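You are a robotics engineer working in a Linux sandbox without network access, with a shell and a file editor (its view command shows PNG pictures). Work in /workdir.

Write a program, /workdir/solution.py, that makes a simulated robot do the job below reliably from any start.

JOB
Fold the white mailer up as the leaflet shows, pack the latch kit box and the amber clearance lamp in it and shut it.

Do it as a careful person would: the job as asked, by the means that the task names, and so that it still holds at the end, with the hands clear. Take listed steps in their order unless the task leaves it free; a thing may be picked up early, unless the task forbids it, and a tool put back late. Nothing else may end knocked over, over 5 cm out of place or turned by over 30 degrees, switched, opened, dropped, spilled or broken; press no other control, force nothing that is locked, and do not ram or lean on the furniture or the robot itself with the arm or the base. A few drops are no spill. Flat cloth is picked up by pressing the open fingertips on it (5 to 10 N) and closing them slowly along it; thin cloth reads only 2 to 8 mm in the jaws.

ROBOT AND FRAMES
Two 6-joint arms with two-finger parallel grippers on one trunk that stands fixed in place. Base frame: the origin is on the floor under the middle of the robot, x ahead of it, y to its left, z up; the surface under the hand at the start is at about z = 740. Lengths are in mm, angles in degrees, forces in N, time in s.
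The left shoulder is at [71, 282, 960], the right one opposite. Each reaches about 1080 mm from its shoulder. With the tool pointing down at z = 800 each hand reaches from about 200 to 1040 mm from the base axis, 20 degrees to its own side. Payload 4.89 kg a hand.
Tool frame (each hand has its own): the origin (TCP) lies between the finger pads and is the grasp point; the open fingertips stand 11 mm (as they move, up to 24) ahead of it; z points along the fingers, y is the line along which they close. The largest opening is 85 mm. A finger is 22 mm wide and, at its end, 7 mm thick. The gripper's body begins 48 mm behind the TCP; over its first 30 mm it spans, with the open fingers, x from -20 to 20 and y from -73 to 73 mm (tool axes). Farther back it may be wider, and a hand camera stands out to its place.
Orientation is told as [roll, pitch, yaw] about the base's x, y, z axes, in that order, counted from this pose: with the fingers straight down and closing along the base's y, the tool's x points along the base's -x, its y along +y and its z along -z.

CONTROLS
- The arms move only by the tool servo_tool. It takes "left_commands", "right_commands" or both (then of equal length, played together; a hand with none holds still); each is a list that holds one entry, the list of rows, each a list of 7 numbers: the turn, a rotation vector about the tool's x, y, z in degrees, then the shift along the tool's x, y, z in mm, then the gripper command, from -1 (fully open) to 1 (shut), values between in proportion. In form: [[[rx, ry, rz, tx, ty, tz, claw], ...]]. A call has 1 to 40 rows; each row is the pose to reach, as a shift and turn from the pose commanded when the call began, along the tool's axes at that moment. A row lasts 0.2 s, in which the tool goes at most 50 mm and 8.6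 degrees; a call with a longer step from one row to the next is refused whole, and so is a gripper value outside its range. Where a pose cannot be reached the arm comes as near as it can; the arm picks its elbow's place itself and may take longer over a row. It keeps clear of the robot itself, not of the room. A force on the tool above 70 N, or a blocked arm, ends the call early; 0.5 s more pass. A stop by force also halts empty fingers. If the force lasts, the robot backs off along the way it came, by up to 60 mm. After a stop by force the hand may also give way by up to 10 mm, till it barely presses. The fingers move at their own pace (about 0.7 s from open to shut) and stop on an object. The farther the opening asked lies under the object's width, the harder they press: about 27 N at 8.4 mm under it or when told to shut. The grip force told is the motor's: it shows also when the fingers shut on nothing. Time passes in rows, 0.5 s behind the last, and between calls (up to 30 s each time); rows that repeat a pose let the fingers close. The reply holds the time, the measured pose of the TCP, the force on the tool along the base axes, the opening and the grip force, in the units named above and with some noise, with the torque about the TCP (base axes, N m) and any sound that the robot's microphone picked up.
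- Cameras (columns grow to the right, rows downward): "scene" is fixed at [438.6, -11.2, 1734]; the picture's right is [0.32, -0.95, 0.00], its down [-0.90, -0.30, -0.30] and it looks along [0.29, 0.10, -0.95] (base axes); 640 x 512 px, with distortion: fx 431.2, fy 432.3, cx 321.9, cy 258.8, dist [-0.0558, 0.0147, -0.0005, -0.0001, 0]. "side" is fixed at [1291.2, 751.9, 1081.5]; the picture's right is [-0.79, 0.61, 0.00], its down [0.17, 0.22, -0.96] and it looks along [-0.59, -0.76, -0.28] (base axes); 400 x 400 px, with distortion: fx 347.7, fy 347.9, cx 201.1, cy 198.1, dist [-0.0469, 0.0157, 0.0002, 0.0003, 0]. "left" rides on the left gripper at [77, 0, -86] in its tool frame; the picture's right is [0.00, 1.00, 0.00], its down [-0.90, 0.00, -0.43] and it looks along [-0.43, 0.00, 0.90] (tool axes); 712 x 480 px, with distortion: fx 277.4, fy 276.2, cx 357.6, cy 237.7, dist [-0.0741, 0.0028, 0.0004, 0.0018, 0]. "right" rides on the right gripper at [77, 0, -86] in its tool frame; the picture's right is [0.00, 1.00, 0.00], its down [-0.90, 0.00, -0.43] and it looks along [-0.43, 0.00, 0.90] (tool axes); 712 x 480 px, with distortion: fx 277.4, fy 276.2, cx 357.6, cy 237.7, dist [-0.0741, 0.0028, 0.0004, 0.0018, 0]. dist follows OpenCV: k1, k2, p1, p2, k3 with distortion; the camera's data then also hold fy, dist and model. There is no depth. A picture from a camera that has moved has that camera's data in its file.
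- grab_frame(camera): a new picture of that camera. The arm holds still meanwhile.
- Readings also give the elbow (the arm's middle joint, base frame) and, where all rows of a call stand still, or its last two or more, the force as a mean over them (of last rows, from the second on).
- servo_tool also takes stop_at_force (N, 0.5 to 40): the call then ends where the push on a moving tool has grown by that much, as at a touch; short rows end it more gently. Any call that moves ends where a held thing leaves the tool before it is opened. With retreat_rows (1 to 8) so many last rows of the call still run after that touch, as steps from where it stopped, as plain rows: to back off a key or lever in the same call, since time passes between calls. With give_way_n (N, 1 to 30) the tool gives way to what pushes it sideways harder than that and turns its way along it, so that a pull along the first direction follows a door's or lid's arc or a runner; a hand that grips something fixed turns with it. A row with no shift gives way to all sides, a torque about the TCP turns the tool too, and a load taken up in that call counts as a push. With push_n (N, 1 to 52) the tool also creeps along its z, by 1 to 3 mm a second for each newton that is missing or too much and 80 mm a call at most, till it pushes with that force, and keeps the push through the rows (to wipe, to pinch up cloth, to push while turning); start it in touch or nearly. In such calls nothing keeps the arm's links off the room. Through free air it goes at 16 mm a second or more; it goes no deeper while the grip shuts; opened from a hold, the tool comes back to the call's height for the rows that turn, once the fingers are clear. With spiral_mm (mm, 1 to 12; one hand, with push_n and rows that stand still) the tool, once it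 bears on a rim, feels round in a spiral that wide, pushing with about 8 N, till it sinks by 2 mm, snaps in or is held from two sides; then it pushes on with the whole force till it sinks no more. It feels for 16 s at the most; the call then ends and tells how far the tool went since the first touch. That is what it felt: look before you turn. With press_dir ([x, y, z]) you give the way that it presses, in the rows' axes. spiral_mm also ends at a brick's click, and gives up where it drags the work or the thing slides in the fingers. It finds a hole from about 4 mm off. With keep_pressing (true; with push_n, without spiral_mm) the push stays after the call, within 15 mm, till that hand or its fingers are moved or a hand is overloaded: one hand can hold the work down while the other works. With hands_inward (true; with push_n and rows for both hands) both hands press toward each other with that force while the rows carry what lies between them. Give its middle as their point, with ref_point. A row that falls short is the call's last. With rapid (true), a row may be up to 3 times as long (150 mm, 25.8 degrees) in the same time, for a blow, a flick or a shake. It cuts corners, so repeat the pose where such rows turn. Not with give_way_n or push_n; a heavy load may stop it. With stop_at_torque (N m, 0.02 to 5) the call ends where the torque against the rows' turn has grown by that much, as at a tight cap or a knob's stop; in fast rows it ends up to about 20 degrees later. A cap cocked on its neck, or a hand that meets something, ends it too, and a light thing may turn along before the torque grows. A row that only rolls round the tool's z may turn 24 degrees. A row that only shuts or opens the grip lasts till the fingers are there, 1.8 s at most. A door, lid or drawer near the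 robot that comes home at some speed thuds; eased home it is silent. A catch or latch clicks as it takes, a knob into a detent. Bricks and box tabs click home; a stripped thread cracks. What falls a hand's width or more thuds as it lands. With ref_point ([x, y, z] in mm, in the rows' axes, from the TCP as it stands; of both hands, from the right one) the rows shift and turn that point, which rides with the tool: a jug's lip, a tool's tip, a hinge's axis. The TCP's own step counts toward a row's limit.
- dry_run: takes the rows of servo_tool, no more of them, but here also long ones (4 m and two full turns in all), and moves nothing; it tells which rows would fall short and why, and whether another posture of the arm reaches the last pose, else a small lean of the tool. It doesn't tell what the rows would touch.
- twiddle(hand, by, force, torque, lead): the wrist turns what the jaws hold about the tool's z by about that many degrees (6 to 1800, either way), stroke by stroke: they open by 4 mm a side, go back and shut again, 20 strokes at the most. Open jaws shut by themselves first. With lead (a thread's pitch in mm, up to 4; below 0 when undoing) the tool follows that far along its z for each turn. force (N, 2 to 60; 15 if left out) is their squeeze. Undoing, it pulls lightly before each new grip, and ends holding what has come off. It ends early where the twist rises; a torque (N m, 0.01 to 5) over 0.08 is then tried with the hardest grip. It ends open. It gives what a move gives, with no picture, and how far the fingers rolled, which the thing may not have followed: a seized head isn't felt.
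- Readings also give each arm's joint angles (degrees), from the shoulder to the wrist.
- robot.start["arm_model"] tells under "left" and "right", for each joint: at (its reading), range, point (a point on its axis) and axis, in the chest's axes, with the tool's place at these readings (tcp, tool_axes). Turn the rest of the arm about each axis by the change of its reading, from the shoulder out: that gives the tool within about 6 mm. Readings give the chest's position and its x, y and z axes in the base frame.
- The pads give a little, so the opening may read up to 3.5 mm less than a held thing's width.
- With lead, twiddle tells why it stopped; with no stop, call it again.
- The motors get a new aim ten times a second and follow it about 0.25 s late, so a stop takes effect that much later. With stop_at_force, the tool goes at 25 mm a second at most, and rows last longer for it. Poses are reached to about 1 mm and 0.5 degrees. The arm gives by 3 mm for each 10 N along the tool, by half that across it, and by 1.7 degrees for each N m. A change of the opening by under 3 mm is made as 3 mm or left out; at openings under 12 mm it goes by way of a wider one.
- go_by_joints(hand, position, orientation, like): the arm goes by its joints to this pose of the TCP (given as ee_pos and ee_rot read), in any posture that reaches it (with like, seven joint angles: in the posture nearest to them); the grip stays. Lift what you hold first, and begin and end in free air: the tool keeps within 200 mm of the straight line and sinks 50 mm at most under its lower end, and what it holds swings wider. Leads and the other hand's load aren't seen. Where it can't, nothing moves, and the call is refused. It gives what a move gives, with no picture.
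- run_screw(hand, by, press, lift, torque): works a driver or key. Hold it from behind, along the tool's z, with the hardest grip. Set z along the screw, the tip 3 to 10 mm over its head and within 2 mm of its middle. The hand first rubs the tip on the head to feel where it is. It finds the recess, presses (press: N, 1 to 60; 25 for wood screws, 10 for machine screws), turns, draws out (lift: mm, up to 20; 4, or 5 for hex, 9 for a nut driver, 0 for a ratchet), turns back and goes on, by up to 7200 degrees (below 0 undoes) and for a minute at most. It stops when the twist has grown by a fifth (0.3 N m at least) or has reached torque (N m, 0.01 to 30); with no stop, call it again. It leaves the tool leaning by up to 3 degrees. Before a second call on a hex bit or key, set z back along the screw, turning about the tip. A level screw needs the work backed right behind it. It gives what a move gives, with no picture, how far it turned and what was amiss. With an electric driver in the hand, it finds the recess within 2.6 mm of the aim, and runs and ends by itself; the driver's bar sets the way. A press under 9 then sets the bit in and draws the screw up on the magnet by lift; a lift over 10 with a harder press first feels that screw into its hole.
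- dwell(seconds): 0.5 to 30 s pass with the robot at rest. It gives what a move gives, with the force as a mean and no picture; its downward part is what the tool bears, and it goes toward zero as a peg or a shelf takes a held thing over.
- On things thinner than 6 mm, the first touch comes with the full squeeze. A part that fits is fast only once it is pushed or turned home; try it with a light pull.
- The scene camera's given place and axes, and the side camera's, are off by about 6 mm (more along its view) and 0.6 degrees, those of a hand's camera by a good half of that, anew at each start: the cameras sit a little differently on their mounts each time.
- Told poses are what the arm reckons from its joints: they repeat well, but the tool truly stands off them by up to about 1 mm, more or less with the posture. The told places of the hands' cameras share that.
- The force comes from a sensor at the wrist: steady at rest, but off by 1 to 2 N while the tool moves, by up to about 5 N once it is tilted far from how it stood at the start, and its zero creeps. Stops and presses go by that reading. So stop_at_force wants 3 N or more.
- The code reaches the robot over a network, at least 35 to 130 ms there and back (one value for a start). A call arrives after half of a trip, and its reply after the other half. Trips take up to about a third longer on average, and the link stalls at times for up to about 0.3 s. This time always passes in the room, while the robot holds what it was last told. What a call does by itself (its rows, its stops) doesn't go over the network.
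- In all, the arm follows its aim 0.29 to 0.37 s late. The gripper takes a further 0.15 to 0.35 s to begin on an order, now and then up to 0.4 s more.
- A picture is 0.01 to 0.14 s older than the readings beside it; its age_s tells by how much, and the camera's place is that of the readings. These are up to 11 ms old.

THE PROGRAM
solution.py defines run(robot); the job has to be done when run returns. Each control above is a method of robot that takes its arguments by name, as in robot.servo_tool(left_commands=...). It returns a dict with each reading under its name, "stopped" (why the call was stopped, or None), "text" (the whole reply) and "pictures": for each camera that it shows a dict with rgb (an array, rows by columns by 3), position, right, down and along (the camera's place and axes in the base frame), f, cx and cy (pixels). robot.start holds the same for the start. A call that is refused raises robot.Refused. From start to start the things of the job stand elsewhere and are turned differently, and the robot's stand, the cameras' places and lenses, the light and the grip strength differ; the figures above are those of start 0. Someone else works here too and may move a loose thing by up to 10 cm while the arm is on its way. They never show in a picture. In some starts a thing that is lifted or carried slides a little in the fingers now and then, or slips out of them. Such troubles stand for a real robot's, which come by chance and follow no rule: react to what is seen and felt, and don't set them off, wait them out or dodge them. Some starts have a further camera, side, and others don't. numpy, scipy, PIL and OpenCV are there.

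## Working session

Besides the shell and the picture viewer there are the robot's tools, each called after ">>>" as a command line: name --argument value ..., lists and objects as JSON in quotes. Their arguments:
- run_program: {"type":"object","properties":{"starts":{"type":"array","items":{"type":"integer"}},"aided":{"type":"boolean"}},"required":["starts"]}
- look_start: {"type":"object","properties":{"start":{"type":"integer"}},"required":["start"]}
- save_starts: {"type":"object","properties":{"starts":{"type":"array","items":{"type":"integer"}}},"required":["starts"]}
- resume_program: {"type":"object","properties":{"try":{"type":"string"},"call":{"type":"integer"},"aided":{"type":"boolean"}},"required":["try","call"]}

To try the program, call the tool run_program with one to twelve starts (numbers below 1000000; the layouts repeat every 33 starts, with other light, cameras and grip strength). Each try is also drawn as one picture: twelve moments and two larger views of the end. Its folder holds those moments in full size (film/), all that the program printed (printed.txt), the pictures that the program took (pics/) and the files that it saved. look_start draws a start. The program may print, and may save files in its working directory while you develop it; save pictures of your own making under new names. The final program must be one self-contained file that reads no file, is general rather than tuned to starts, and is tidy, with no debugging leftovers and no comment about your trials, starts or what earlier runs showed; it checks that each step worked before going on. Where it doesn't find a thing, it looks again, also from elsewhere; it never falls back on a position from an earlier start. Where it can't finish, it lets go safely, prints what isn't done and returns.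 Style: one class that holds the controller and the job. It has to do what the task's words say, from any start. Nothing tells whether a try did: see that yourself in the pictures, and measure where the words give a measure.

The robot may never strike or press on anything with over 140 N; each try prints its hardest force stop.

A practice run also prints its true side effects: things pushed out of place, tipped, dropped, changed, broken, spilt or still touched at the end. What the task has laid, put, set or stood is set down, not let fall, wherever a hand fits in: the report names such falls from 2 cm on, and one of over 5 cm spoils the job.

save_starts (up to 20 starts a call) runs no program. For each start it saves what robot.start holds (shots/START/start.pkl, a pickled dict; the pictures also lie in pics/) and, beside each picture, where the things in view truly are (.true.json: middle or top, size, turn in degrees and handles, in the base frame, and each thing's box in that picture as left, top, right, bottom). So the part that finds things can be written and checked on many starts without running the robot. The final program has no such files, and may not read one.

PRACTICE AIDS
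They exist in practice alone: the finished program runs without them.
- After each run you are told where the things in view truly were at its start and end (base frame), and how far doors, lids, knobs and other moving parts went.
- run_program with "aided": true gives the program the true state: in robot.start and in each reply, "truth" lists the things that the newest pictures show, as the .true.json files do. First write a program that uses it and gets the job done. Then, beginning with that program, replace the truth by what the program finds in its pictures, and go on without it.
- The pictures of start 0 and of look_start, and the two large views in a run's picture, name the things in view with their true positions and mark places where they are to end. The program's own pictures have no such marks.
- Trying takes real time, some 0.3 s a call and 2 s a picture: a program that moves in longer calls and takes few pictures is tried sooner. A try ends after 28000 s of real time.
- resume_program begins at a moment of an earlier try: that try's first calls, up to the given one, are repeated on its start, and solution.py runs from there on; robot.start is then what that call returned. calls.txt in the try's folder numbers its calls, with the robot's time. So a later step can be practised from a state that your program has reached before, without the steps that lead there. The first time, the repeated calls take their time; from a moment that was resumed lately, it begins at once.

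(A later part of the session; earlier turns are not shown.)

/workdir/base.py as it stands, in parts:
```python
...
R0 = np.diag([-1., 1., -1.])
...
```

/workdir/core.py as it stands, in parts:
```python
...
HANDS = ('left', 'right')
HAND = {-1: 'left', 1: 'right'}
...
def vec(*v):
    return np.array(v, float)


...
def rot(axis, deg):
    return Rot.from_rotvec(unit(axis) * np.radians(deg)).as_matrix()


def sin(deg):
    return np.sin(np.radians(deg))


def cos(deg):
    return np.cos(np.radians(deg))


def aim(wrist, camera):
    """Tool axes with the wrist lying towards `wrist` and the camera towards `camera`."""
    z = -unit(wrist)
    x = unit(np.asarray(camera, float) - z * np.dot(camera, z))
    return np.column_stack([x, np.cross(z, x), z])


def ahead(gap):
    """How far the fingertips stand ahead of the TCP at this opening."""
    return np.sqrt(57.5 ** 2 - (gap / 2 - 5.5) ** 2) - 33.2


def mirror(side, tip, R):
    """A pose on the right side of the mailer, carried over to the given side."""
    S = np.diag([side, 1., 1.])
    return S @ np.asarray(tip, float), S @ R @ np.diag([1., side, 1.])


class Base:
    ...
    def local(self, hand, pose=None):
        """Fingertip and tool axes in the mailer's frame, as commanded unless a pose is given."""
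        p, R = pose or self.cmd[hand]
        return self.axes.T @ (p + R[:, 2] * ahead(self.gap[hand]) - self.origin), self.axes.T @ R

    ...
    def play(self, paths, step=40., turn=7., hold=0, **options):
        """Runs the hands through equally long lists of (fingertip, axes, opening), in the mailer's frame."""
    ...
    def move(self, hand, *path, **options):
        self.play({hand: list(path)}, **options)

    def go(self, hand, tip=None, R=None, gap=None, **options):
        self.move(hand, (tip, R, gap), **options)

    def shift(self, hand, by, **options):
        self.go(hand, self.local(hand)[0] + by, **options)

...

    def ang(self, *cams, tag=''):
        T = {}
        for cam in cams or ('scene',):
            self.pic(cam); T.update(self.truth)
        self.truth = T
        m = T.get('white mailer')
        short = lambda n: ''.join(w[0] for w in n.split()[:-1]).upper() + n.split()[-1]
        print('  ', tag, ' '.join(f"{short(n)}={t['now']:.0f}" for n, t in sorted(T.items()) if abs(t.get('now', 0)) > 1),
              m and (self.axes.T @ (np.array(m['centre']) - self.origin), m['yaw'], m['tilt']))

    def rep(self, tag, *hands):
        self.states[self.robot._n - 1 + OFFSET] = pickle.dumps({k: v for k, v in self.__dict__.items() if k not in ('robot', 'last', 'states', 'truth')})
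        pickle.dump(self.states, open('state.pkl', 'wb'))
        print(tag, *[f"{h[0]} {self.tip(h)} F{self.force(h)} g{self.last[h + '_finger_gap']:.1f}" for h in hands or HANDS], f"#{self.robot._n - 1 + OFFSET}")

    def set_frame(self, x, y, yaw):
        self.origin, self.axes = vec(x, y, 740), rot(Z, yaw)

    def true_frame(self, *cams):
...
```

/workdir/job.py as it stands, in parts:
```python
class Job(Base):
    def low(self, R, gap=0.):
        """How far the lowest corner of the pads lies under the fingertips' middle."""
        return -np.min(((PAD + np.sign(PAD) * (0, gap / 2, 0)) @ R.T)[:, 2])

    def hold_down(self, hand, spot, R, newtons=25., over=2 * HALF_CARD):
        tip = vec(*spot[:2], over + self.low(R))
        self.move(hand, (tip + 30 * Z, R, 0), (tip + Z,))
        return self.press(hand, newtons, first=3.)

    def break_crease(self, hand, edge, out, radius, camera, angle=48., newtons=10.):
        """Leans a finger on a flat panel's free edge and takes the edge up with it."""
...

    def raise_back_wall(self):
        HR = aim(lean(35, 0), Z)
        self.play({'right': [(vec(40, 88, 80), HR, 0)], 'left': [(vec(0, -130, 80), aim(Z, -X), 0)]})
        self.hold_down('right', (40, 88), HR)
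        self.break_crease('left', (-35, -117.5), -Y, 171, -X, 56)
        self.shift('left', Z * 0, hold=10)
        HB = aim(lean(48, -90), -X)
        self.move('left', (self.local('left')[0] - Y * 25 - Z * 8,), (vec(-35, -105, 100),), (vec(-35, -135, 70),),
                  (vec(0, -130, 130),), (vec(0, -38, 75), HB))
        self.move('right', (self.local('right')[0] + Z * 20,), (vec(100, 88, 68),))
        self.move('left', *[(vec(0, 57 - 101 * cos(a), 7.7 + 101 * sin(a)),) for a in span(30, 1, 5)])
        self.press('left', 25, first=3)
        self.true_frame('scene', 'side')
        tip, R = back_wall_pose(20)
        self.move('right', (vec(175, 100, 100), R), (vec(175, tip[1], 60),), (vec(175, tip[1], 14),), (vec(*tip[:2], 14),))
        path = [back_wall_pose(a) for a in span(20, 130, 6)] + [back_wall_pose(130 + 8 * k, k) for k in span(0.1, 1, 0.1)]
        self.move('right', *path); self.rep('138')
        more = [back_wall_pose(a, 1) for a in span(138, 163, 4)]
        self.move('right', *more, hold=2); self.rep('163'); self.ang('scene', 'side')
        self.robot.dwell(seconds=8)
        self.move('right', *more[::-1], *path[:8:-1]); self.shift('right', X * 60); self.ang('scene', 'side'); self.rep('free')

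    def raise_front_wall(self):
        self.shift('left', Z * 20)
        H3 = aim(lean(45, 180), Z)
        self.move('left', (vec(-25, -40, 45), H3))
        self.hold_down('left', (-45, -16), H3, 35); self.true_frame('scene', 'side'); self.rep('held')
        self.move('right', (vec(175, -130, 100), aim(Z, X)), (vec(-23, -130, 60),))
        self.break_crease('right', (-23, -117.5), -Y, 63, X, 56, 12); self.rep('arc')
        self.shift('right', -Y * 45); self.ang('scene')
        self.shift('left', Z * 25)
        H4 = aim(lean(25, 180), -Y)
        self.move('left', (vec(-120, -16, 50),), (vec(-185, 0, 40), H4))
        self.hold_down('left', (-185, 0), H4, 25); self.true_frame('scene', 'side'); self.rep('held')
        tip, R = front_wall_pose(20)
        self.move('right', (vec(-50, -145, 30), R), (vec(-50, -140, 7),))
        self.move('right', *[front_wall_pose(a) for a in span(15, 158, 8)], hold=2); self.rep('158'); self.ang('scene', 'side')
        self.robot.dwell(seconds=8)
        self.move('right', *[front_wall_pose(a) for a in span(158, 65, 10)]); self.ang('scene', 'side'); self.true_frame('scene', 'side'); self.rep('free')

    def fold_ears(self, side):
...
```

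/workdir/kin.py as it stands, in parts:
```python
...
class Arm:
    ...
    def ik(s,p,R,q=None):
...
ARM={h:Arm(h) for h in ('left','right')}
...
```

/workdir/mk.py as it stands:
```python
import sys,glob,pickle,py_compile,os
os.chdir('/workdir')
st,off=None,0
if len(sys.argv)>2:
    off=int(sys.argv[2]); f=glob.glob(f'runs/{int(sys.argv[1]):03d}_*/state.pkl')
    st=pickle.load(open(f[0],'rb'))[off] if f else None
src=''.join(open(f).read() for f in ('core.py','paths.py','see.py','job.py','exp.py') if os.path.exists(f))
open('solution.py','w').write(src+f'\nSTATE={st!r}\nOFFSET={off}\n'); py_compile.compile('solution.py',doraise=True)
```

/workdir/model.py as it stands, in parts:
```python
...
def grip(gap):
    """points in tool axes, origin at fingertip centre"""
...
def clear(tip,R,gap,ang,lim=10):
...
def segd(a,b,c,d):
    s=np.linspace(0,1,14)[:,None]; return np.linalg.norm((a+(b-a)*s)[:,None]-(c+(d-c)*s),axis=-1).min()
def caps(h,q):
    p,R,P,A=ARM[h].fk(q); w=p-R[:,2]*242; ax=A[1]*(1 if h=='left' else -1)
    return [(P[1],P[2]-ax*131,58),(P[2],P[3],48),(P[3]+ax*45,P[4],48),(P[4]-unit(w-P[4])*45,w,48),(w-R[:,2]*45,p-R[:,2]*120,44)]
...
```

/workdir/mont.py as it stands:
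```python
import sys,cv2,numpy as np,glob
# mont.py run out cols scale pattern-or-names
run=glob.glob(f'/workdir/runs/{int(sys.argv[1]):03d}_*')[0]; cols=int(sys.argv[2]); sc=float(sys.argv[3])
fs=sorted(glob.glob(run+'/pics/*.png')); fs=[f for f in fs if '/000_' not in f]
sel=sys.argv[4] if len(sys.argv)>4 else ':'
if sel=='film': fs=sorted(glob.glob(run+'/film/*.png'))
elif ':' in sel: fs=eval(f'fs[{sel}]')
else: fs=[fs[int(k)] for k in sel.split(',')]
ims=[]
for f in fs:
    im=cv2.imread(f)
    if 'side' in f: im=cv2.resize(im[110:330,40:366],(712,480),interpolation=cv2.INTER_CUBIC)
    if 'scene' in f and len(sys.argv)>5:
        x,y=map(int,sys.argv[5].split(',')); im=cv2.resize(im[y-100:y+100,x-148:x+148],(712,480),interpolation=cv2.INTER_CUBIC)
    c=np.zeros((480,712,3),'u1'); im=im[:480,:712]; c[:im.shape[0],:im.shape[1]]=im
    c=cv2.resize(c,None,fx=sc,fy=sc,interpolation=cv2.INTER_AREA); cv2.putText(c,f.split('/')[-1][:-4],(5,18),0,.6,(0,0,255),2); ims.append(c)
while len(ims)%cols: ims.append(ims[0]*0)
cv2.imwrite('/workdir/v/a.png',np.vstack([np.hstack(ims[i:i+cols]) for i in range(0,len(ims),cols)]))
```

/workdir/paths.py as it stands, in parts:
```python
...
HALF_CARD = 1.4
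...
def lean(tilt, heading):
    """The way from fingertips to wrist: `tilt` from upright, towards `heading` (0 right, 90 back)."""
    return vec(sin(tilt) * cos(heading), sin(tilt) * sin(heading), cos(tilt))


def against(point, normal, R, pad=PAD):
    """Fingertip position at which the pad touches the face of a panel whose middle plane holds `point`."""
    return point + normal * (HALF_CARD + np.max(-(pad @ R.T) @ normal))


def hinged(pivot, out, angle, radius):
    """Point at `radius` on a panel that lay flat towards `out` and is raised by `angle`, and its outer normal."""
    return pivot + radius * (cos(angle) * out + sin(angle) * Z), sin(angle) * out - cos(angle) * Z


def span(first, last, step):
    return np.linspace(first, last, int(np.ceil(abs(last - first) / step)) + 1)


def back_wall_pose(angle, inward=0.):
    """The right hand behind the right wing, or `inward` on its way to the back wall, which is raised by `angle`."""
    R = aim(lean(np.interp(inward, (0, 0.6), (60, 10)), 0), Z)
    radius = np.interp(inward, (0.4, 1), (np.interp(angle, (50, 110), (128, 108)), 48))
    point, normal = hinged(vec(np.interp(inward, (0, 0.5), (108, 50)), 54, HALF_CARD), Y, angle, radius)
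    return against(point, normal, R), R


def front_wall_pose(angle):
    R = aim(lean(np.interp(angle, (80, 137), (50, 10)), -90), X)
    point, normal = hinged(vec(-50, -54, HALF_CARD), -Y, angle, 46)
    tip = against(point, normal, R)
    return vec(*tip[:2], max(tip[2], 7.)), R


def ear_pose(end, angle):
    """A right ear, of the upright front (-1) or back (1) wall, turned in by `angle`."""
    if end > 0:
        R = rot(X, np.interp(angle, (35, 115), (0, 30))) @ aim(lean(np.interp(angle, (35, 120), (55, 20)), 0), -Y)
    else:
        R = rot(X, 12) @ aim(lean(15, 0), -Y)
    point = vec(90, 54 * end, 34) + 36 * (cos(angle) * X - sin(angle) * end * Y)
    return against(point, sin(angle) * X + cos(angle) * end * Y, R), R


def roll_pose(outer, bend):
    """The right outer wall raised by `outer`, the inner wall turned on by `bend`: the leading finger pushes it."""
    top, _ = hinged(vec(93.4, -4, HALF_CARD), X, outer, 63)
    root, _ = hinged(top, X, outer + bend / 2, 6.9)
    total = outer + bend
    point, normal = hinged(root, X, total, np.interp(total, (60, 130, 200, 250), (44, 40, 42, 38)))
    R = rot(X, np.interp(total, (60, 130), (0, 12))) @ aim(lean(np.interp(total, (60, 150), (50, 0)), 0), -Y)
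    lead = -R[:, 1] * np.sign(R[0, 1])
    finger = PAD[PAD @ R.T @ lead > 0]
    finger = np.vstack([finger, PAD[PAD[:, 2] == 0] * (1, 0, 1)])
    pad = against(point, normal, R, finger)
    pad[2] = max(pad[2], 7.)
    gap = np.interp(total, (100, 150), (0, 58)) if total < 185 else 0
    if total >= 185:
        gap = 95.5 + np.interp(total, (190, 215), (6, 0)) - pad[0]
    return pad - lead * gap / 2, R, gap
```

```bash
cd /workdir && python3 - <<'EOF'
s=open('core.py').read()
s=s.replace("def ang(","def _ang(").replace("def rep(","def _rep(")
s=s.replace("    def set_frame(","    def _now(self, *a, **k): pass\n\n    def set_frame(")
open('core.py','w').write(s)
j=open('job.py').read()
j=j[:j.index("    def raise_back_wall")]
j+='''    def raise_back_wall(self):
        self._now('back 1', 'base front back rfe lfe rout lout rtop ltop rin lin')
        HR = aim(lean(35, 0), Z)
        self.play({'right': [(vec(40, 88, 80), HR, 0)], 'left': [(vec(0, -130, 80), aim(Z, -X), 0)]})
        self.hold_down('right', (40, 88), HR)
        self.break_crease('left', (-35, -117.5), -Y, 171, -X, 56)
        self.shift('left', Z * 0, hold=10)
        HB = aim(lean(48, -90), -X)
        self.move('left', (self.local('left')[0] - Y * 25 - Z * 8,), (vec(-35, -105, 100),), (vec(-35, -135, 70),),
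                  (vec(0, -130, 130),), (vec(0, -38, 75), HB))
        self.move('right', (self.local('right')[0] + Z * 20,), (vec(100, 88, 68),))
        self.move('left', *[(vec(0, 57 - 101 * cos(a), 7.7 + 101 * sin(a)),) for a in span(30, 1, 5)])
        self.press('left', 25, first=3)
        self.locate()
        self._now('back 2', 'back lid rwing lwing rbe lbe flap')
        tip, R = back_wall_pose(20)
        self.move('right', (vec(175, 100, 100), R), (vec(175, tip[1], 60),), (vec(175, tip[1], 14),), (vec(*tip[:2], 14),))
        path = [back_wall_pose(a) for a in span(20, 130, 6)] + [back_wall_pose(130 + 8 * k, k) for k in span(0.1, 1, 0.1)]
        path += [back_wall_pose(a, 1) for a in span(142, 166, 4)]
        self.move('right', *path, hold=2)
        self._rep('over')
        self.robot.dwell(seconds=8)
        self.move('right', *path[:8:-1])
        self.shift('right', X * 60)
        self._ang('scene', 'side')
        self._rep('free')

    def raise_front_wall(self):
        self._now('front 1', '', back=90, lid=-3, lbe=-14, rbe=-14)
        H3 = aim(lean(45, 180), Z)
        self.move('left', (self.local('left')[0] + Z * 20,), (vec(-25, -70, 50), aim(lean(20, 225), -Y)), (vec(-45, -50, 45), H3))
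        self.hold_down('left', (-45, -16), H3, 35)
        self.locate()
        self._now('front 2', 'front')
        self.move('right', (vec(175, -130, 100), aim(Z, X)), (vec(-23, -130, 60),))
        self.break_crease('right', (-23, -117.5), -Y, 63, X, 56, 12)
        self._rep('arc')
        self.shift('right', -Y * 45)
        self._ang('scene')
        self._now('front 3', '', front=28)
        H4 = aim(lean(25, 180), -Y)
        self.move('left', (self.local('left')[0] + Z * 25,), (vec(-185, -30, 40),), (vec(-195, -20, 40), H4))
        self.hold_down('left', (-185, 0), H4, 25)
        self.locate()
        self._rep('held')
        self._now('front 4', 'front lfe rfe')
        tip, R = front_wall_pose(20)
        self.move('right', (vec(-50, -145, 30), R), (vec(-50, -140, 7),))
        self.move('right', *[front_wall_pose(a) for a in span(15, 160, 8)], hold=2)
        self._rep('over')
        self._ang('scene', 'side')
        self.robot.dwell(seconds=8)
        self.move('right', *[front_wall_pose(a) for a in span(160, 65, 10)])
        self._now('front 5', '', front=90, lfe=-14, rfe=-14)
        self.move('right', (vec(-50, -110, 100),), (vec(150, -110, 120), aim(Z, -Y)))
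        self._ang('scene', 'side')
        self.locate()
        self._rep('free')

    def fold_ears(self, side):
        hand = HAND[side]
        for end in (1, -1):
            self._now('ear', 'lr'[side > 0] + 'fb'[end > 0] + 'e')
            path = [mirror(side, *ear_pose(end, a)) for a in span(-38, 155, 10)]
            tip, R = path[0]
            if end > 0:
                self.move(hand, (vec(200 * side, 0, 120),), (vec(200 * side, tip[1] + 15, 100), R), (tip + vec(60 * side, 15, 10),), (tip + 15 * Y,))
            else:
                self.move(hand, (vec(170 * side, -40, 100), R), (tip + 70 * Z,))
            self.move(hand, *path, hold=2)
            self._rep('ear', hand)
            self._ang('scene', 'side')
            self.robot.dwell(seconds=8)
            self.move(hand, *path[:10:-1])
            self._now('ear out', '', **{'lr'[side > 0] + 'fb'[end > 0] + 'e': 88})
            self.shift(hand, vec(25 * side, 0, 10) if end > 0 else vec(10 * side, 0, 70))
            self._ang('scene', 'side')
            self._rep('free')

    def locate(self):
        self.true_frame('scene', 'side')
'''
open('job.py','w').write(j)
EOF
cat > fake.py <<'EOF'
"""Dry check of the job's paths: python3 fake.py 'code using s' [x y yaw]"""
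import sys, model as M, numpy as np
from scipy.spatial import cKDTree
from kin import ARM, S as START
src=''.join(open(f).read() for f in ('core.py','paths.py','see.py','job.py') if __import__('os').path.exists(f))
STATE=None; exec(src)
C=[float(v) for v in sys.argv[2:5]] or [680,20,-95]
class FR:
    start=START; Refused=ValueError
    def dwell(s,**k): return {}
class Fake(Job):
    def __init__(s):
        Job.__init__(s,FR()); s.set_frame(*C); s.pan={}; s.ign=set(); s.tag=None; s.q={h:ARM[h].q0.copy() for h in HANDS}; s.reset(); s.robot.servo_tool=s.servo; s.n=0; s.quiet=False
    def reset(s): s.w={}; s.Q={h:[] for h in HANDS}; s.call=0
    def flush(s):
        if s.tag and not s.quiet:
            print(s.tag+':',' '.join(f'{k}:{d:.0f}@{i}' for k,(d,i) in s.w.items()))
            for h,Q in s.Q.items():
                if Q:
                    Q=np.array(Q)
                    if np.abs(Q[:,5]).max()>150 or Q[:,2].min()<25 or np.abs(Q[:,4]).min()<15 or '-v' in sys.argv: print('     ',h,Q.min(0).round(),Q.max(0).round())
        s.reset()
    def _now(s,tag,ign='',**a): s.flush(); s.tag=tag; s.ign=set(ign.split()); s.pan.update(a)
    def _ang(s,*a,**k): pass
    _rep=locate=true_frame=_ang
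    def note(s): pass
    def measured(s,h): return s.cmd[h] if hasattr(s,'cmd') else Job.measured(s,h)
    def press(s,h,n,way=-Z,**k): s.shift(h,way*(1 if way[2] else 5.5)); return n
    def low_(s,k,d,lim):
        if d<lim and d<s.w.get(k,(999,))[0]: s.w[k]=(d,f'{s.call}.{s.row}')
    def servo(s,**k):
        s.call+=1; now={h:(*s.cmd[h],s.gap[h]) for h in HANDS}; rows={h:k[h+'_commands'][0] for h in HANDS if h+'_commands' in k}
        N=len(list(rows.values())[0]); s.n+=N+3
        for i in range(N):
            s.row=i
            for h in rows:
                r=rows[h][i]; p0,R0=s.cmd[h]; now[h]=(p0+R0@r[3:6],R0@Rot.from_rotvec(r[:3],degrees=True).as_matrix(),(1-r[6])*42.5)
                s.q[h],e=ARM[h].ik(*now[h][:2],s.q[h]); s.Q[h].append(s.q[h]); s.low_(h[0]+'.REACH',-e,-1)
            if s.quiet or (i and all(rows[h][i]==rows[h][i-1] for h in rows)): continue
            G={}
            for h in HANDS:
                p,R,g=now[h]; tip=s.axes.T@(p+R[:,2]*ahead(g)-s.origin); R=s.axes.T@R
                G[h]=np.vstack(list(M.grip(g).values()))[::4]@R.T+tip
                if h in rows:
                    for (a,b),d in M.clear(tip,R,g,s.pan,8).items():
                        if b not in s.ign and not (a=='pad' and b in('table','base')): s.low_(f'{h[0]}.{a}-{b}',d,8)
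                    cp=M.caps(h,s.q[h]); s.low_(h[0]+'.armlow',min(min(a[2],b[2])-r-740 for a,b,r in cp[1:4]),40)
            s.low_('GRIPPERS',cKDTree(G['left']).query(G['right'],distance_upper_bound=30)[0].min(),25)
            s.low_('ARMS',min(M.segd(a,b,c,d)-r-r2 for a,b,r in M.caps('left',s.q['left']) for c,d,r2 in M.caps('right',s.q['right'])),35)
        return {**START,'stopped':None,'text':''}
s=Fake(); _p=print
exec(sys.argv[1]); s.flush(); print('seconds',s.n*.2)
EOF
time python3 fake.py "s.raise_back_wall(); s.raise_front_wall(); s.fold_ears(1)" | grep -v edge
```

```text
back 1: l.armlow:36@13.0
back 2: r.block-table:4@1.8
front 1: l.link-lwing:5@3.0
front 2: GRIPPERS:22@6.14
front 3: l.link-lwing:6@1.0 l.pad-lin:0@3.0
front 4: 
front 5: 
ear: r.block-rwing:8@2.13
ear out: 
ear: r.pad-rbe:7@2.17 r.link-front:2@2.21
ear out: 
seconds 116.60000000000001
real	0m3.203s
user	0m3.162s
sys	0m0.107s
```

```bash
cd /workdir && cat > exp.py <<'EOF'


def run(robot):
    s = Job(robot)
    s.raise_front_wall()
    s.fold_ears(1)
EOF
python3 mk.py 26 63
```

```text
(no output)
```

>>> resume_program --try "026_start0" --call 63 --aided true

```text
start 0: the program crashed; ended at 247 s after 60 calls; force stops 1, the hardest at 70 N; side effects: ml box right front ear is still touched; ml box left inner is still touched; picture: runs/027_start0/film.png
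truly, at the start (base frame, mm): white mailer middle [728.0, 112.0, 741.0], turned -115.0 degrees; latch kit box middle [972.0, 298.0, 749.0], turned -121.0 degrees; white mailer inside top [732.0, 110.0, 743.0], turned -115.0 degrees; amber clearance lamp middle [506.0, -120.0, 749.0], turned -150.0 degrees; white mailer right inner wall middle [645.0, -63.0, 741.0], turned to 0.0 degrees (shut 90.0, open 0.0); white mailer left front ear middle [701.0, 251.0, 741.0], turned to -0.0 degrees (shut 90.0, open 0.0); white mailer right wall top middle [660.0, -32.0, 741.0], turned to 0.0 degrees (shut 90.0, open 0.0); white mailer right outer wall middle [675.0, -1.0, 741.0], turned to -0.0 degrees (shut 90.0, open 0.0); white mailer right front ear middle [604.0, 45.0, 741.0], turned to -0.0 degrees (shut 90.0, open 0.0); white mailer left wall top middle [797.0, 257.0, 741.0], turned to 0.0 degrees (shut 90.0, open 0.0); white mailer left inner wall middle [812.0, 287.0, 741.0], turned to 0.0 degrees (shut 90.0, open 0.0); white mailer left outer wall middle [782.0, 225.0, 741.0], turned to -0.0 degrees (shut 90.0, open 0.0); white mailer front wall middle [651.0, 149.0, 741.0], turned to 0.0 degrees (shut 90.0, open 0.0); white mailer right back ear middle [756.0, -27.0, 741.0], turned to 0.0 degrees (shut 90.0, open 0.0); brown bullet plug middle [656.0, -372.0, 746.0], turned 45.0 degrees; brown bullet plug middle [634.0, -395.0, 746.0], turned 45.0 degrees
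truly, at the end (base frame, mm): white mailer middle [706.0, 64.0, 742.0], turned -99.0 degrees; latch kit box middle [972.0, 298.0, 749.0], turned -121.0 degrees; white mailer inside top [710.0, 63.0, 743.0], turned -99.0 degrees; amber clearance lamp middle [506.0, -120.0, 749.0], turned -150.0 degrees; white mailer left inner wall middle [737.0, 255.0, 741.0], turned to 0.5 degrees (shut 90.0, open 0.0); white mailer left wall top middle [731.0, 222.0, 742.0], turned to -0.1 degrees (shut 90.0, open 0.0); white mailer right front ear middle [629.0, -39.0, 771.0], turned to -7.7 degrees (shut 90.0, open 0.0); white mailer left outer wall middle [726.0, 187.0, 742.0], turned to -0.5 degrees (shut 90.0, open 0.0); white mailer left front ear middle [664.0, 185.0, 772.0], turned to -10.9 degrees (shut 90.0, open 0.0); white mailer left back ear middle [784.0, 166.0, 772.0], turned to -13.4 degrees (shut 90.0, open 0.0); white mailer right outer wall middle [686.0, -60.0, 742.0], turned to 0.7 degrees (shut 90.0, open 0.0); white mailer right wall top middle [680.0, -94.0, 742.0], turned to 0.9 degrees (shut 90.0, open 0.0); white mailer right inner wall middle [675.0, -128.0, 744.0], turned to 1.0 degrees (shut 90.0, open 0.0); white mailer front wall middle [651.0, 73.0, 773.0], turned to 86.7 degrees (shut 90.0, open 0.0); white mailer right back ear middle [741.0, -57.0, 772.0], turned to 2.1 degrees (shut 90.0, open 0.0); white mailer right lid wing middle [750.0, -50.0, 857.0], turned to 1.3 degrees (shut 90.0, open 0.0)
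truly, parts that move: white mailer right inner wall turns from 90 (shut) to 0 (open) degrees: 0 at the start, 0 to 1 on the way, 1 at the end; white mailer left front ear turns from 90 (shut) to 0 (open) degrees: -0 at the start, -25.6 to 0.1 on the way, -10.9 at the end; white mailer right wall top turns from 90 (shut) to 0 (open) degrees: 0 at the start, -0.3 to 0.9 on the way, 0.9 at the end; white mailer right outer wall turns from 90 (shut) to 0 (open) degrees: -0 at the start, -0 to 2.6 on the way, 0.7 at the end; white mailer right front ear turns from 90 (shut) to 0 (open) degrees: -0 at the start, -25.6 to 0.1 on the way, -7.7 at the end; white mailer left wall top turns from 90 (shut) to 0 (open) degrees: 0 at the start, -0.6 to 0.5 on the way, -0.1 at the end; white mailer left inner wall turns from 90 (shut) to 0 (open) degrees: 0 at the start, 0 to 0.7 on the way, 0.5 at the end; white mailer left outer wall turns from 90 (shut) to 0 (open) degrees: -0 at the start, -0.5 to 1.9 on the way, -0.5 at the end
   frame [706.8  59.5] -97.9 7
   edge right 10.6 -3.2 -0.3
arc l [-46.3 -12.5  10. ] F[ 0.7  2.5 25.6] g0.0 r [-21.8 -87.9  53.4] F[ 3.3 -7.9  5.8] g0.0 #88
    Bwall=87 Fwall=27 LBear=-13 lid=-3 RBear=-13 (array([-1. ,  3.1,  1. ]), -97.0, 0)
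   frame [709.7  60. ] -97.3 7
held l [-183.9   -0.7    2.8] F[ 2.1 -6.4 22.2] g0.0 r [ -22.4 -133.    51.3] F[-0.7  0.1  0.2] g0.0 #101
over l [-184.     1.3    2.9] F[ 1.7  1.9 19.4] g0.0 r [-50.6 -14.2  28.1] F[  3.4 -10.4  16.1] g0.0 #103
    Bwall=86 Fwall=143 LBear=-13 LFear=-12 lid=-3 RFear=-12 (array([-0.3, 10.4,  1. ]), -95.0, 0)
    Fwall=87 LBear=-13 LFear=-11 RFear=-11 RLwing=1 (array([-0.3, 10.4,  2. ]), -95.0, 0)
   frame [720.   59.2] -94.9 8
free l [-183.9   -1.4    2.9] F[ 1.9  0.6 20.2] g0.0 r [ 145.5 -126.2  119.7] F[-0.2 -0.3 -0.2] g0.0 #112
ear r [63.8 27.4 35.6] F[ 6.8 -4.6  6.4] g0.0 #114
    Bwall=126 LBear=-13 LFear=-11 lid=-2 RFear=-11 RLwing=3 (array([ -3.7, -13.3,   1. ]), -99.0, 0)
    LBear=-13 LFear=-11 RBear=8 RFear=-11 RLwing=1 (array([ -3.6, -14.3,   2. ]), -99.0, 0)
free l [-186.2   -1.3    2.9] F[-2.4  0.2 20.7] g0.0 r [138.5  25.2  43.4] F[-1.2 -0.4  2.5] g0.0 #121
!! stopped in row 4 (right hand): the force on the tool passed its limit at 70 N (the readings are from after the stop); the commanded pose is now the measured one []
Traceback (most recent call last):
  File "solution.py", line 375, in run
    s.fold_ears(1)
    ~~~~~~~~~~~^^^
  File "solution.py", line 358, in fold_ears
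    self.move(hand, *path, hold=2)
    ~~~~~~~~~^^^^^^^^^^^^^^^^^^^^^
  File "solution.py", line 126, in move
    self.play({hand: list(path)}, **options)
    ~~~~~~~~~^^^^^^^^^^^^^^^^^^^^^^^^^^^^^^^
  File "solution.py", line 118, in play
    if not options: raise SystemError('stopped')
                    ^^^^^^^^^^^^^^^^^^^^^^^^^^^^
SystemError: stopped
```

```bash
cd /workdir && ls runs/027_start0/pics | grep png | tr '\n' ' '; python3 mont.py 27 2 0.9 '-4:' 330,290
```

```text
085_side.png 095_scene.png 096_side.png 117_scene.png 128_scene.png 129_side.png 132_scene.png 133_side.png 138_scene.png 139_side.png 140_scene.png 141_side.png 144_scene.png 145_side.png 150_scene.png 151_side.png 
```

View /workdir/v/a.png

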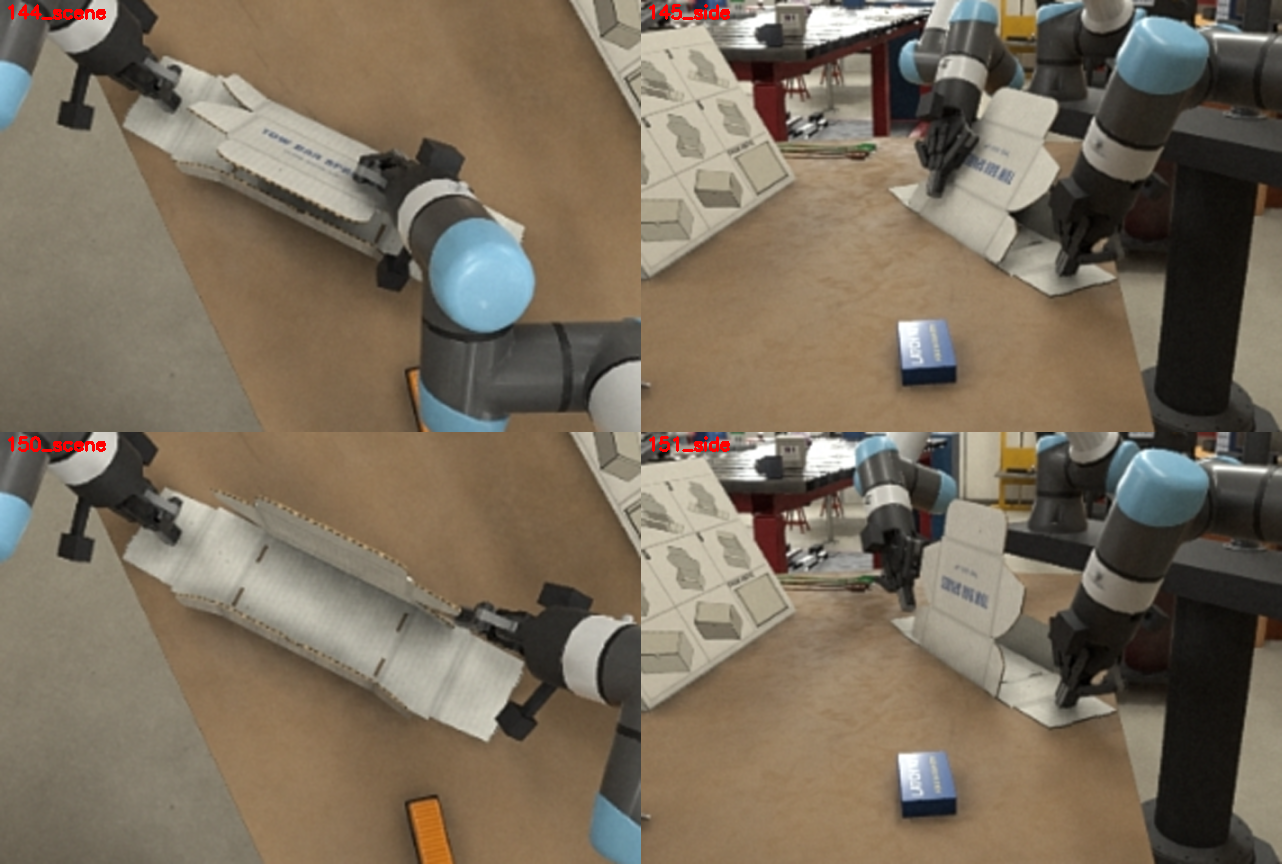

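```bash
cd /workdir && python3 - <<'EOF'
s=open('paths.py').read()
a=s.index('def front_wall_pose'); b=s.index('def roll_pose')
s=s[:a]+'''def front_wall_pose(angle):
    R = aim(lean(np.interp(angle, (80, 137), (50, 10)), -90), X)
    point, normal = hinged(vec(-50, -54, HALF_CARD), -Y, angle, np.interp(angle, (60, 125, 160), (46, 52, 44)))
    tip = against(point, normal, R)
    return vec(*tip[:2], max(tip[2], 7.)), R


def ear_pose(end, angle):
    """A right ear, of the upright front (-1) or back (1) wall, turned in by `angle`. It is pushed low, lest the wall give."""
    if end > 0:
        R = rot(X, np.interp(angle, (20, 50, 115), (-8, 0, 30))) @ aim(lean(np.interp(angle, (35, 120), (50, 20)), 0), -Y)
    else:
        R = rot(X, np.interp(angle, (40, 90), (15, 7))) @ aim(lean(18, 0), -Y)
    height = np.interp(angle, (45, 90), (13, 26))
    point = vec(90, 54 * end, height) + np.interp(angle, (45, 90), (41, 36)) * (cos(angle) * X - sin(angle) * end * Y)
    return against(point, sin(angle) * X + cos(angle) * end * Y, R), R


'''+s[b:]
open('paths.py','w').write(s)
j=open('job.py').read()
j=j.replace('''    def hold_down(self, hand, spot, R, newtons=25., over=2 * HALF_CARD):
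        tip = vec(*spot[:2], over + self.low(R))
        self.move(hand, (tip + 30 * Z, R, 0), (tip + Z,))
''','''    def hold_down(self, hand, spot, R, newtons=25., gap=0.):
        tip = vec(*spot[:2], 2 * HALF_CARD + self.low(R, gap))
        self.move(hand, (tip + 30 * Z, R, gap), (tip + Z,))
''')
j=j.replace("    def raise_front_wall(self):\n        self._now('front 1'","    def break_front_wall(self):\n        self._now('front 1'")
j=j.replace('''        self._rep('arc')
        self.shift('right', -Y * 45)
''','''        self._rep('arc')

    def hold_flap(self, side):
        """Two spread fingertips on a flat side flap keep the mailer from turning."""
        self.hold_down(HAND[side], *mirror(side, (185, 0, 0), aim(lean(22, 0), Z)), 30, 66)

    def raise_front_wall(self):
        self.shift('right', -Y * 45)
''')
j=j.replace('''        H4 = aim(lean(25, 180), -Y)
        self.move('left', (self.local('left')[0] + Z * 25,), (vec(-185, -30, 40),), (vec(-195, -20, 40), H4))
        self.hold_down('left', (-185, 0), H4, 25)
''','''        self.move('left', (self.local('left')[0] + Z * 25,), (vec(-185, -25, 40),))
        self.hold_flap(-1)
''')
j=j.replace("span(-38, 155, 10)","span(-30, 155, 10)").replace("self.move(hand, (vec(170 * side, -40, 100), R), (tip + 70 * Z,))","self.move(hand, (vec(170 * side, -60, 100), R), (tip + vec(0, -20, 80),), (tip - 20 * Y,))")
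j=j.replace("(tip + vec(60 * side, 15, 10),), (tip + 15 * Y,))","(tip + vec(60 * side, 20, 10),), (tip + 20 * Y,))").replace("tip[1] + 15","tip[1] + 20").replace("path[:10:-1]","path[:9:-1]")
open('job.py','w').write(j)
EOF
python3 fake.py "s.quiet=True;s.raise_back_wall(); s.break_front_wall(); s.flush(); s.quiet=False; s.raise_front_wall(); s.fold_ears(1)" | grep -v edge
cat > exp.py <<'EOF'


def run(robot):
    s = Job(robot)
    s.raise_front_wall()
    s.fold_ears(1)
EOF
python3 mk.py 27 88
```

```text
front 2: 
front 3: l.link-lwing:6@1.0 l.pad-lin:0@3.0
front 4: GRIPPERS:16@2.18
front 5: 
ear: r.pad-rout:4@2.6 r.block-rwing:0@2.12
ear out: 
ear: r.pad-rout:5@2.7 r.pad-rbe:7@3.4 r.link-front:4@3.0
ear out: 
seconds 114.2
```

```bash
cd /workdir && sed -i 's/np.interp(angle, (20, 50, 115), (-8, 0, 30))) @ aim(lean(np.interp(angle, (35, 120), (50, 20))/np.interp(angle, (20, 45, 110), (-8, 0, 32))) @ aim(lean(np.interp(angle, (20, 60, 125), (50, 54, 20))/' paths.py && sed -i 's/aim(lean(22, 0), Z)), 30, 66/aim(lean(28, 0), Z)), 30, 66/' job.py && python3 fake.py "s.quiet=True;s.raise_back_wall(); s.break_front_wall(); s.flush(); s.quiet=False; s.raise_front_wall(); s.fold_ears(1)" | grep -v edge; python3 mk.py 27 88
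```

```text
front 2: 
front 3: l.link-lwing:6@1.0 l.pad-lin:0@3.0
front 4: 
front 5: 
ear: r.pad-rout:4@2.6
ear out: 
ear: r.pad-rout:5@2.7 r.pad-rbe:7@3.4 r.link-front:4@3.0
ear out: 
seconds 114.2
```

>>> resume_program --try "027_start0" --call 88 --aided true

```text
start 0: the program ran to its end; ended at 262 s after 41 calls; force stops 0; side effects: ml box left inner is still touched; picture: runs/028_start0/film.png
truly, at the start (base frame, mm): white mailer middle [728.0, 112.0, 741.0], turned -115.0 degrees; latch kit box middle [972.0, 298.0, 749.0], turned -121.0 degrees; white mailer inside top [732.0, 110.0, 743.0], turned -115.0 degrees; amber clearance lamp middle [506.0, -120.0, 749.0], turned -150.0 degrees; white mailer right inner wall middle [645.0, -63.0, 741.0], turned to 0.0 degrees (shut 90.0, open 0.0); white mailer left front ear middle [701.0, 251.0, 741.0], turned to -0.0 degrees (shut 90.0, open 0.0); white mailer right wall top middle [660.0, -32.0, 741.0], turned to 0.0 degrees (shut 90.0, open 0.0); white mailer right outer wall middle [675.0, -1.0, 741.0], turned to -0.0 degrees (shut 90.0, open 0.0); white mailer right front ear middle [604.0, 45.0, 741.0], turned to -0.0 degrees (shut 90.0, open 0.0); white mailer left wall top middle [797.0, 257.0, 741.0], turned to 0.0 degrees (shut 90.0, open 0.0); white mailer left inner wall middle [812.0, 287.0, 741.0], turned to 0.0 degrees (shut 90.0, open 0.0); white mailer left outer wall middle [782.0, 225.0, 741.0], turned to -0.0 degrees (shut 90.0, open 0.0); white mailer front wall middle [651.0, 149.0, 741.0], turned to 0.0 degrees (shut 90.0, open 0.0); white mailer right back ear middle [756.0, -27.0, 741.0], turned to 0.0 degrees (shut 90.0, open 0.0); brown bullet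 plug middle [656.0, -372.0, 746.0], turned 45.0 degrees; brown bullet plug middle [634.0, -395.0, 746.0], turned 45.0 degrees
truly, at the end (base frame, mm): white mailer middle [712.0, 60.0, 742.0], turned -97.0 degrees; latch kit box middle [972.0, 298.0, 749.0], turned -121.0 degrees; white mailer inside top [716.0, 60.0, 743.0], turned -97.0 degrees; amber clearance lamp middle [506.0, -120.0, 749.0], turned -150.0 degrees; white mailer left inner wall middle [735.0, 253.0, 741.0], turned to 0.7 degrees (shut 90.0, open 0.0); white mailer left wall top middle [731.0, 219.0, 741.0], turned to -0.6 degrees (shut 90.0, open 0.0); white mailer left outer wall middle [727.0, 185.0, 742.0], turned to -0.0 degrees (shut 90.0, open 0.0); white mailer right front ear middle [665.0, -27.0, 775.0], turned to 85.2 degrees (shut 90.0, open 0.0); white mailer left front ear middle [661.0, 180.0, 770.0], turned to -13.6 degrees (shut 90.0, open 0.0); white mailer left back ear middle [790.0, 165.0, 770.0], turned to -13.3 degrees (shut 90.0, open 0.0); white mailer right back ear middle [737.0, -34.0, 776.0], turned to 87.5 degrees (shut 90.0, open 0.0); white mailer right lid wing middle [777.0, -53.0, 855.0], turned to 1.3 degrees (shut 90.0, open 0.0); white mailer right outer wall middle [697.0, -64.0, 742.0], turned to 0.0 degrees (shut 90.0, open 0.0); white mailer right wall top middle [693.0, -98.0, 742.0], turned to -0.2 degrees (shut 90.0, open 0.0); white mailer right inner wall middle [689.0, -132.0, 742.0], turned to 0.2 degrees (shut 90.0, open 0.0); white mailer left lid wing middle [803.0, 155.0, 854.0], turned to 0.0 degrees (shut 90.0, open 0.0)
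truly, parts that move: white mailer right inner wall turns from 90 (shut) to 0 (open) degrees: 0 at the start, 0 to 0.2 on the way, 0.2 at the end; white mailer left front ear turns from 90 (shut) to 0 (open) degrees: -0 at the start, -29.7 to 0.1 on the way, -13.6 at the end; white mailer right wall top turns from 90 (shut) to 0 (open) degrees: 0 at the start, -0.3 to 0 on the way, -0.2 at the end; white mailer right outer wall turns from 90 (shut) to 0 (open) degrees: -0 at the start, -0 to 0.4 on the way, 0 at the end; white mailer right front ear turns from 90 (shut) to 0 (open) degrees: -0 at the start, -29.7 to 143.6 on the way, 85.2 at the end; white mailer left wall top turns from 90 (shut) to 0 (open) degrees: 0 at the start, -0.6 to 0.5 on the way, -0.6 at the end; white mailer left inner wall turns from 90 (shut) to 0 (open) degrees: 0 at the start, 0 to 0.7 on the way, 0.7 at the end; white mailer left outer wall turns from 90 (shut) to 0 (open) degrees: -0 at the start, -0 to 0.4 on the way, -0 at the end
    Bwall=87 Fwall=27 LBear=-13 lid=-3 RBear=-13 (array([-1. ,  3.1,  1. ]), -97.0, 0)
   frame [709.5  60.2] -97.3 7
held l [-183.5    0.1    6.5] F[ 4.5 -1.4 25.8] g69.7 r [ -22.1 -132.9   51.3] F[ 0.3 -0.1 -0.4] g0.0 #100
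over l [-183.9    0.3    6.7] F[ 3.  -0.1 23.2] g69.4 r [-50.6 -14.3  30.9] F[ 5.  -6.9 20.9] g0.0 #102
    Bwall=87 Fwall=145 LBear=-13 LFear=-14 lid=-3 RFear=-14 (array([-0.3,  3.5,  1. ]), -97.0, 0)
    Fwall=88 LBear=-13 LFear=-14 RFear=-14 RLwing=1 (array([-0.2,  2.5,  2. ]), -97.0, 0)
   frame [712.4  60.1] -96.6 8
free l [-183.6   -0.3    6.6] F[ 3.6 -0.6 23.9] g69.7 r [ 148.9 -114.9  119. ] F[-1.1  0.1  0.4] g0.0 #111
ear r [61.7 28.  26. ] F[ 1.4 -0.8  1.4] g0.0 #113
    Bwall=80 Fwall=88 LBear=-13 LFear=-14 RBear=148 RFear=-14 RLwing=1 (array([ 0.1, -0.4,  2. ]), -97.0, 0)
    LBear=-13 LFear=-14 RBear=88 RFear=-14 RLwing=1 (array([ 0.1, -0.4,  2. ]), -97.0, 0)
free l [-183.7   -0.5    6.6] F[ 3.3 -1.4 24.3] g69.7 r [137.9  21.6  29.7] F[-1.2 -0.9  2.4] g0.0 #120
ear r [ 64.8 -24.   25.7] F[0.7 1.3 1.4] g0.0 #122
    Bwall=79 Fwall=81 LBear=-13 LFear=-14 RBear=88 RFear=144 RLwing=1 (array([ 0.1, -0.4,  2. ]), -97.0, 0)
    LBear=-13 LFear=-14 RBear=88 RFear=85 RLwing=1 (array([ 0.1, -0.4,  2. ]), -97.0, 0)
free l [-183.8   -0.5    6.5] F[ 2.7 -1.2 23.4] g69.7 r [127.6 -24.7  88.6] F[-0.2  0.8  0.8] g0.0 #129
```

```bash
cd /workdir && python3 - <<'EOF'
s=open('paths.py').read()
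b=s.index('def roll_pose')
s=s[:b]+'''def nudge_pose(end, angle):
    """Behind the right end of the front (-1) or back (1) wall."""
    R = rot(X, -15 * end) @ aim(lean(55 if end > 0 else 18, 0), -Y)
    point, normal = hinged(vec(68, 54 * end, HALF_CARD), end * Y, angle, 42)
    return against(point, normal, R), R


def side_axes(tilt):
    return rot(X, 5) @ aim(lean(tilt, 0), -Y)


def outer_wall_pose(angle):
    """Under the right outer wall, which is raised by `angle`."""
    R = side_axes(np.interp(angle, (20, 90), (58, 50)))
    point, normal = hinged(vec(93.4, -20, HALF_CARD), X, angle, np.interp(angle, (20, 80), (115, 62)))
    tip = against(point, normal, R)
    return vec(*tip[:2], max(tip[2], 12.)), R


def wall_top_pose(angle, depth=0.):
    """Just beyond the narrow top of the upright right wall, which is turned in by `angle`."""
    R = side_axes(50 * (1 - angle / 90))
    point, normal = hinged(vec(93.4, -20, 64.4), X, 90 + angle, np.interp(angle, (0, 90), (9, 12)))
    return against(point, normal, R) - depth * normal, R


def straddle_pose(inner, outer, height):
    """The fingers' inner faces at these x, on either side of the right wall."""
    return vec((inner + outer) / 2, -20, height), side_axes(0), outer - inner
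'''
open('paths.py','w').write(s)
EOF
cat >> job.py <<'EOF'

    def square_walls(self, side):
        hand = HAND[side]
        for end in (-1, 1):
            self._now('nudge', 'front' if end < 0 else 'back')
            path = [mirror(side, *nudge_pose(end, a)) for a in span(62, 99, 8)]
            tip, R = path[0]
            if end > 0:
                self.move(hand, (vec(200 * side, -60, 110),), (vec(200 * side, tip[1], 100), R), (vec(160 * side, tip[1], 50),))
            else:
                self.move(hand, (vec(120 * side, tip[1], 100), R), (tip + 50 * Z,))
            self.move(hand, *path, hold=3)
            self._rep('nudge', hand)
            self._ang('scene')
            self.move(hand, *path[::-1], (vec(160 * side, tip[1], 50) if end > 0 else tip + 60 * Z,))
        self._ang('scene', 'side')

    def break_side(self, side):
        hand = HAND[side]
        self._now('side 1', 'rin lin')
        self.move(hand, (vec(240 * side, 20, 80), aim(Z, -Y)))
        self.break_crease(hand, (225 * side, 0), X * side, 131.6, -Y, 38, 7)
        self._rep('arc', hand)
        self._ang('scene', 'side')
        self.shift(hand, X * side * 45)
        self._ang('scene', 'side')
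        self._rep('broken')

    def raise_side(self, side):
        hand = HAND[side]
        self._now('side 2', 'rin lin rout lout rtop ltop')
        tip, R = mirror(side, *outer_wall_pose(10))
        self.move(hand, (vec(255 * side, tip[1], 40), R), (vec(250 * side, *tip[1:]),))
        self.move(hand, *[mirror(side, *outer_wall_pose(a)) for a in span(10, 90, 7)], hold=2)
        self._rep('outer', hand)
        self._ang('scene', 'side')
        for part in (span(0, 30, 10), span(30, 60, 10), span(60, 90, 10)):
            self.move(hand, *[mirror(side, *wall_top_pose(a, 2)) for a in part], hold=2)
            self._rep(f'top {part[-1]}', hand)
            self._ang('scene', 'side')

    def roll_side(self, side):
        hand = HAND[side]
        pose = lambda *k: mirror(side, *straddle_pose(*k)[:2]) + (k[1] - k[0],)
        self.move(hand, pose(75, 75, 68), pose(46, 108, 68), hold=3)
        self._ang('scene', 'side')
        for part in (((46, 106, 62), (46, 102, 56), (50, 97, 46)), ((60, 96, 37), (72, 96, 31)), ((80, 96, 28),), ((86, 96, 27),)):
            self.move(hand, *[pose(*k) for k in part], step=5, hold=3)
            self._rep(part[-1], hand)
            self._ang('scene', 'side')
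        self.go(hand, gap=0, hold=4)
        self._rep('shut', hand)
        self._ang('scene', 'side')
        self.go(hand, gap=25, hold=4)
        self.shift(hand, Z * 70)
        self._ang('scene', 'side', hand)
        self._rep('free')
EOF
python3 fake.py "s.quiet=True;s.raise_back_wall(); s.break_front_wall(); s.raise_front_wall(); s.fold_ears(1); s.flush(); s.quiet=False; s.square_walls(1); s.break_side(1); s.raise_side(1); s._now('roll','',rout=90,rtop=90,rin=90); s.roll_side(1)" | grep -v edge
cat > exp.py <<'EOF'


def run(robot):
    s = Job(robot)
    s.square_walls(1); s.break_side(1); s.raise_side(1); s.roll_side(1)
EOF
python3 mk.py 28 129
```

```text
ear out: 
nudge: r.pad-rfe:2@2.6
nudge: r.link-rwing:0@2.6 r.pad-rbe:0@2.7 r.pad-lid:0@2.7 r.pad-rwing:1@2.7 r.body-rwing:0@2.7 r.link-lid:4@2.7
side 1: 
side 2: r.link-table:3@2.0 r.pad-rfe:3@5.3
roll: r.pad-rtop:0@6.0 r.pad-rin:0@5.0 r.pad-rout:1@6.0 r.pad-rfe:0@6.0 r.link-rout:0@6.0 r.link-rtop:0@6.0 r.link-rfe:3@6.0 r.link-rin:0@6.0
seconds 175.20000000000002
```

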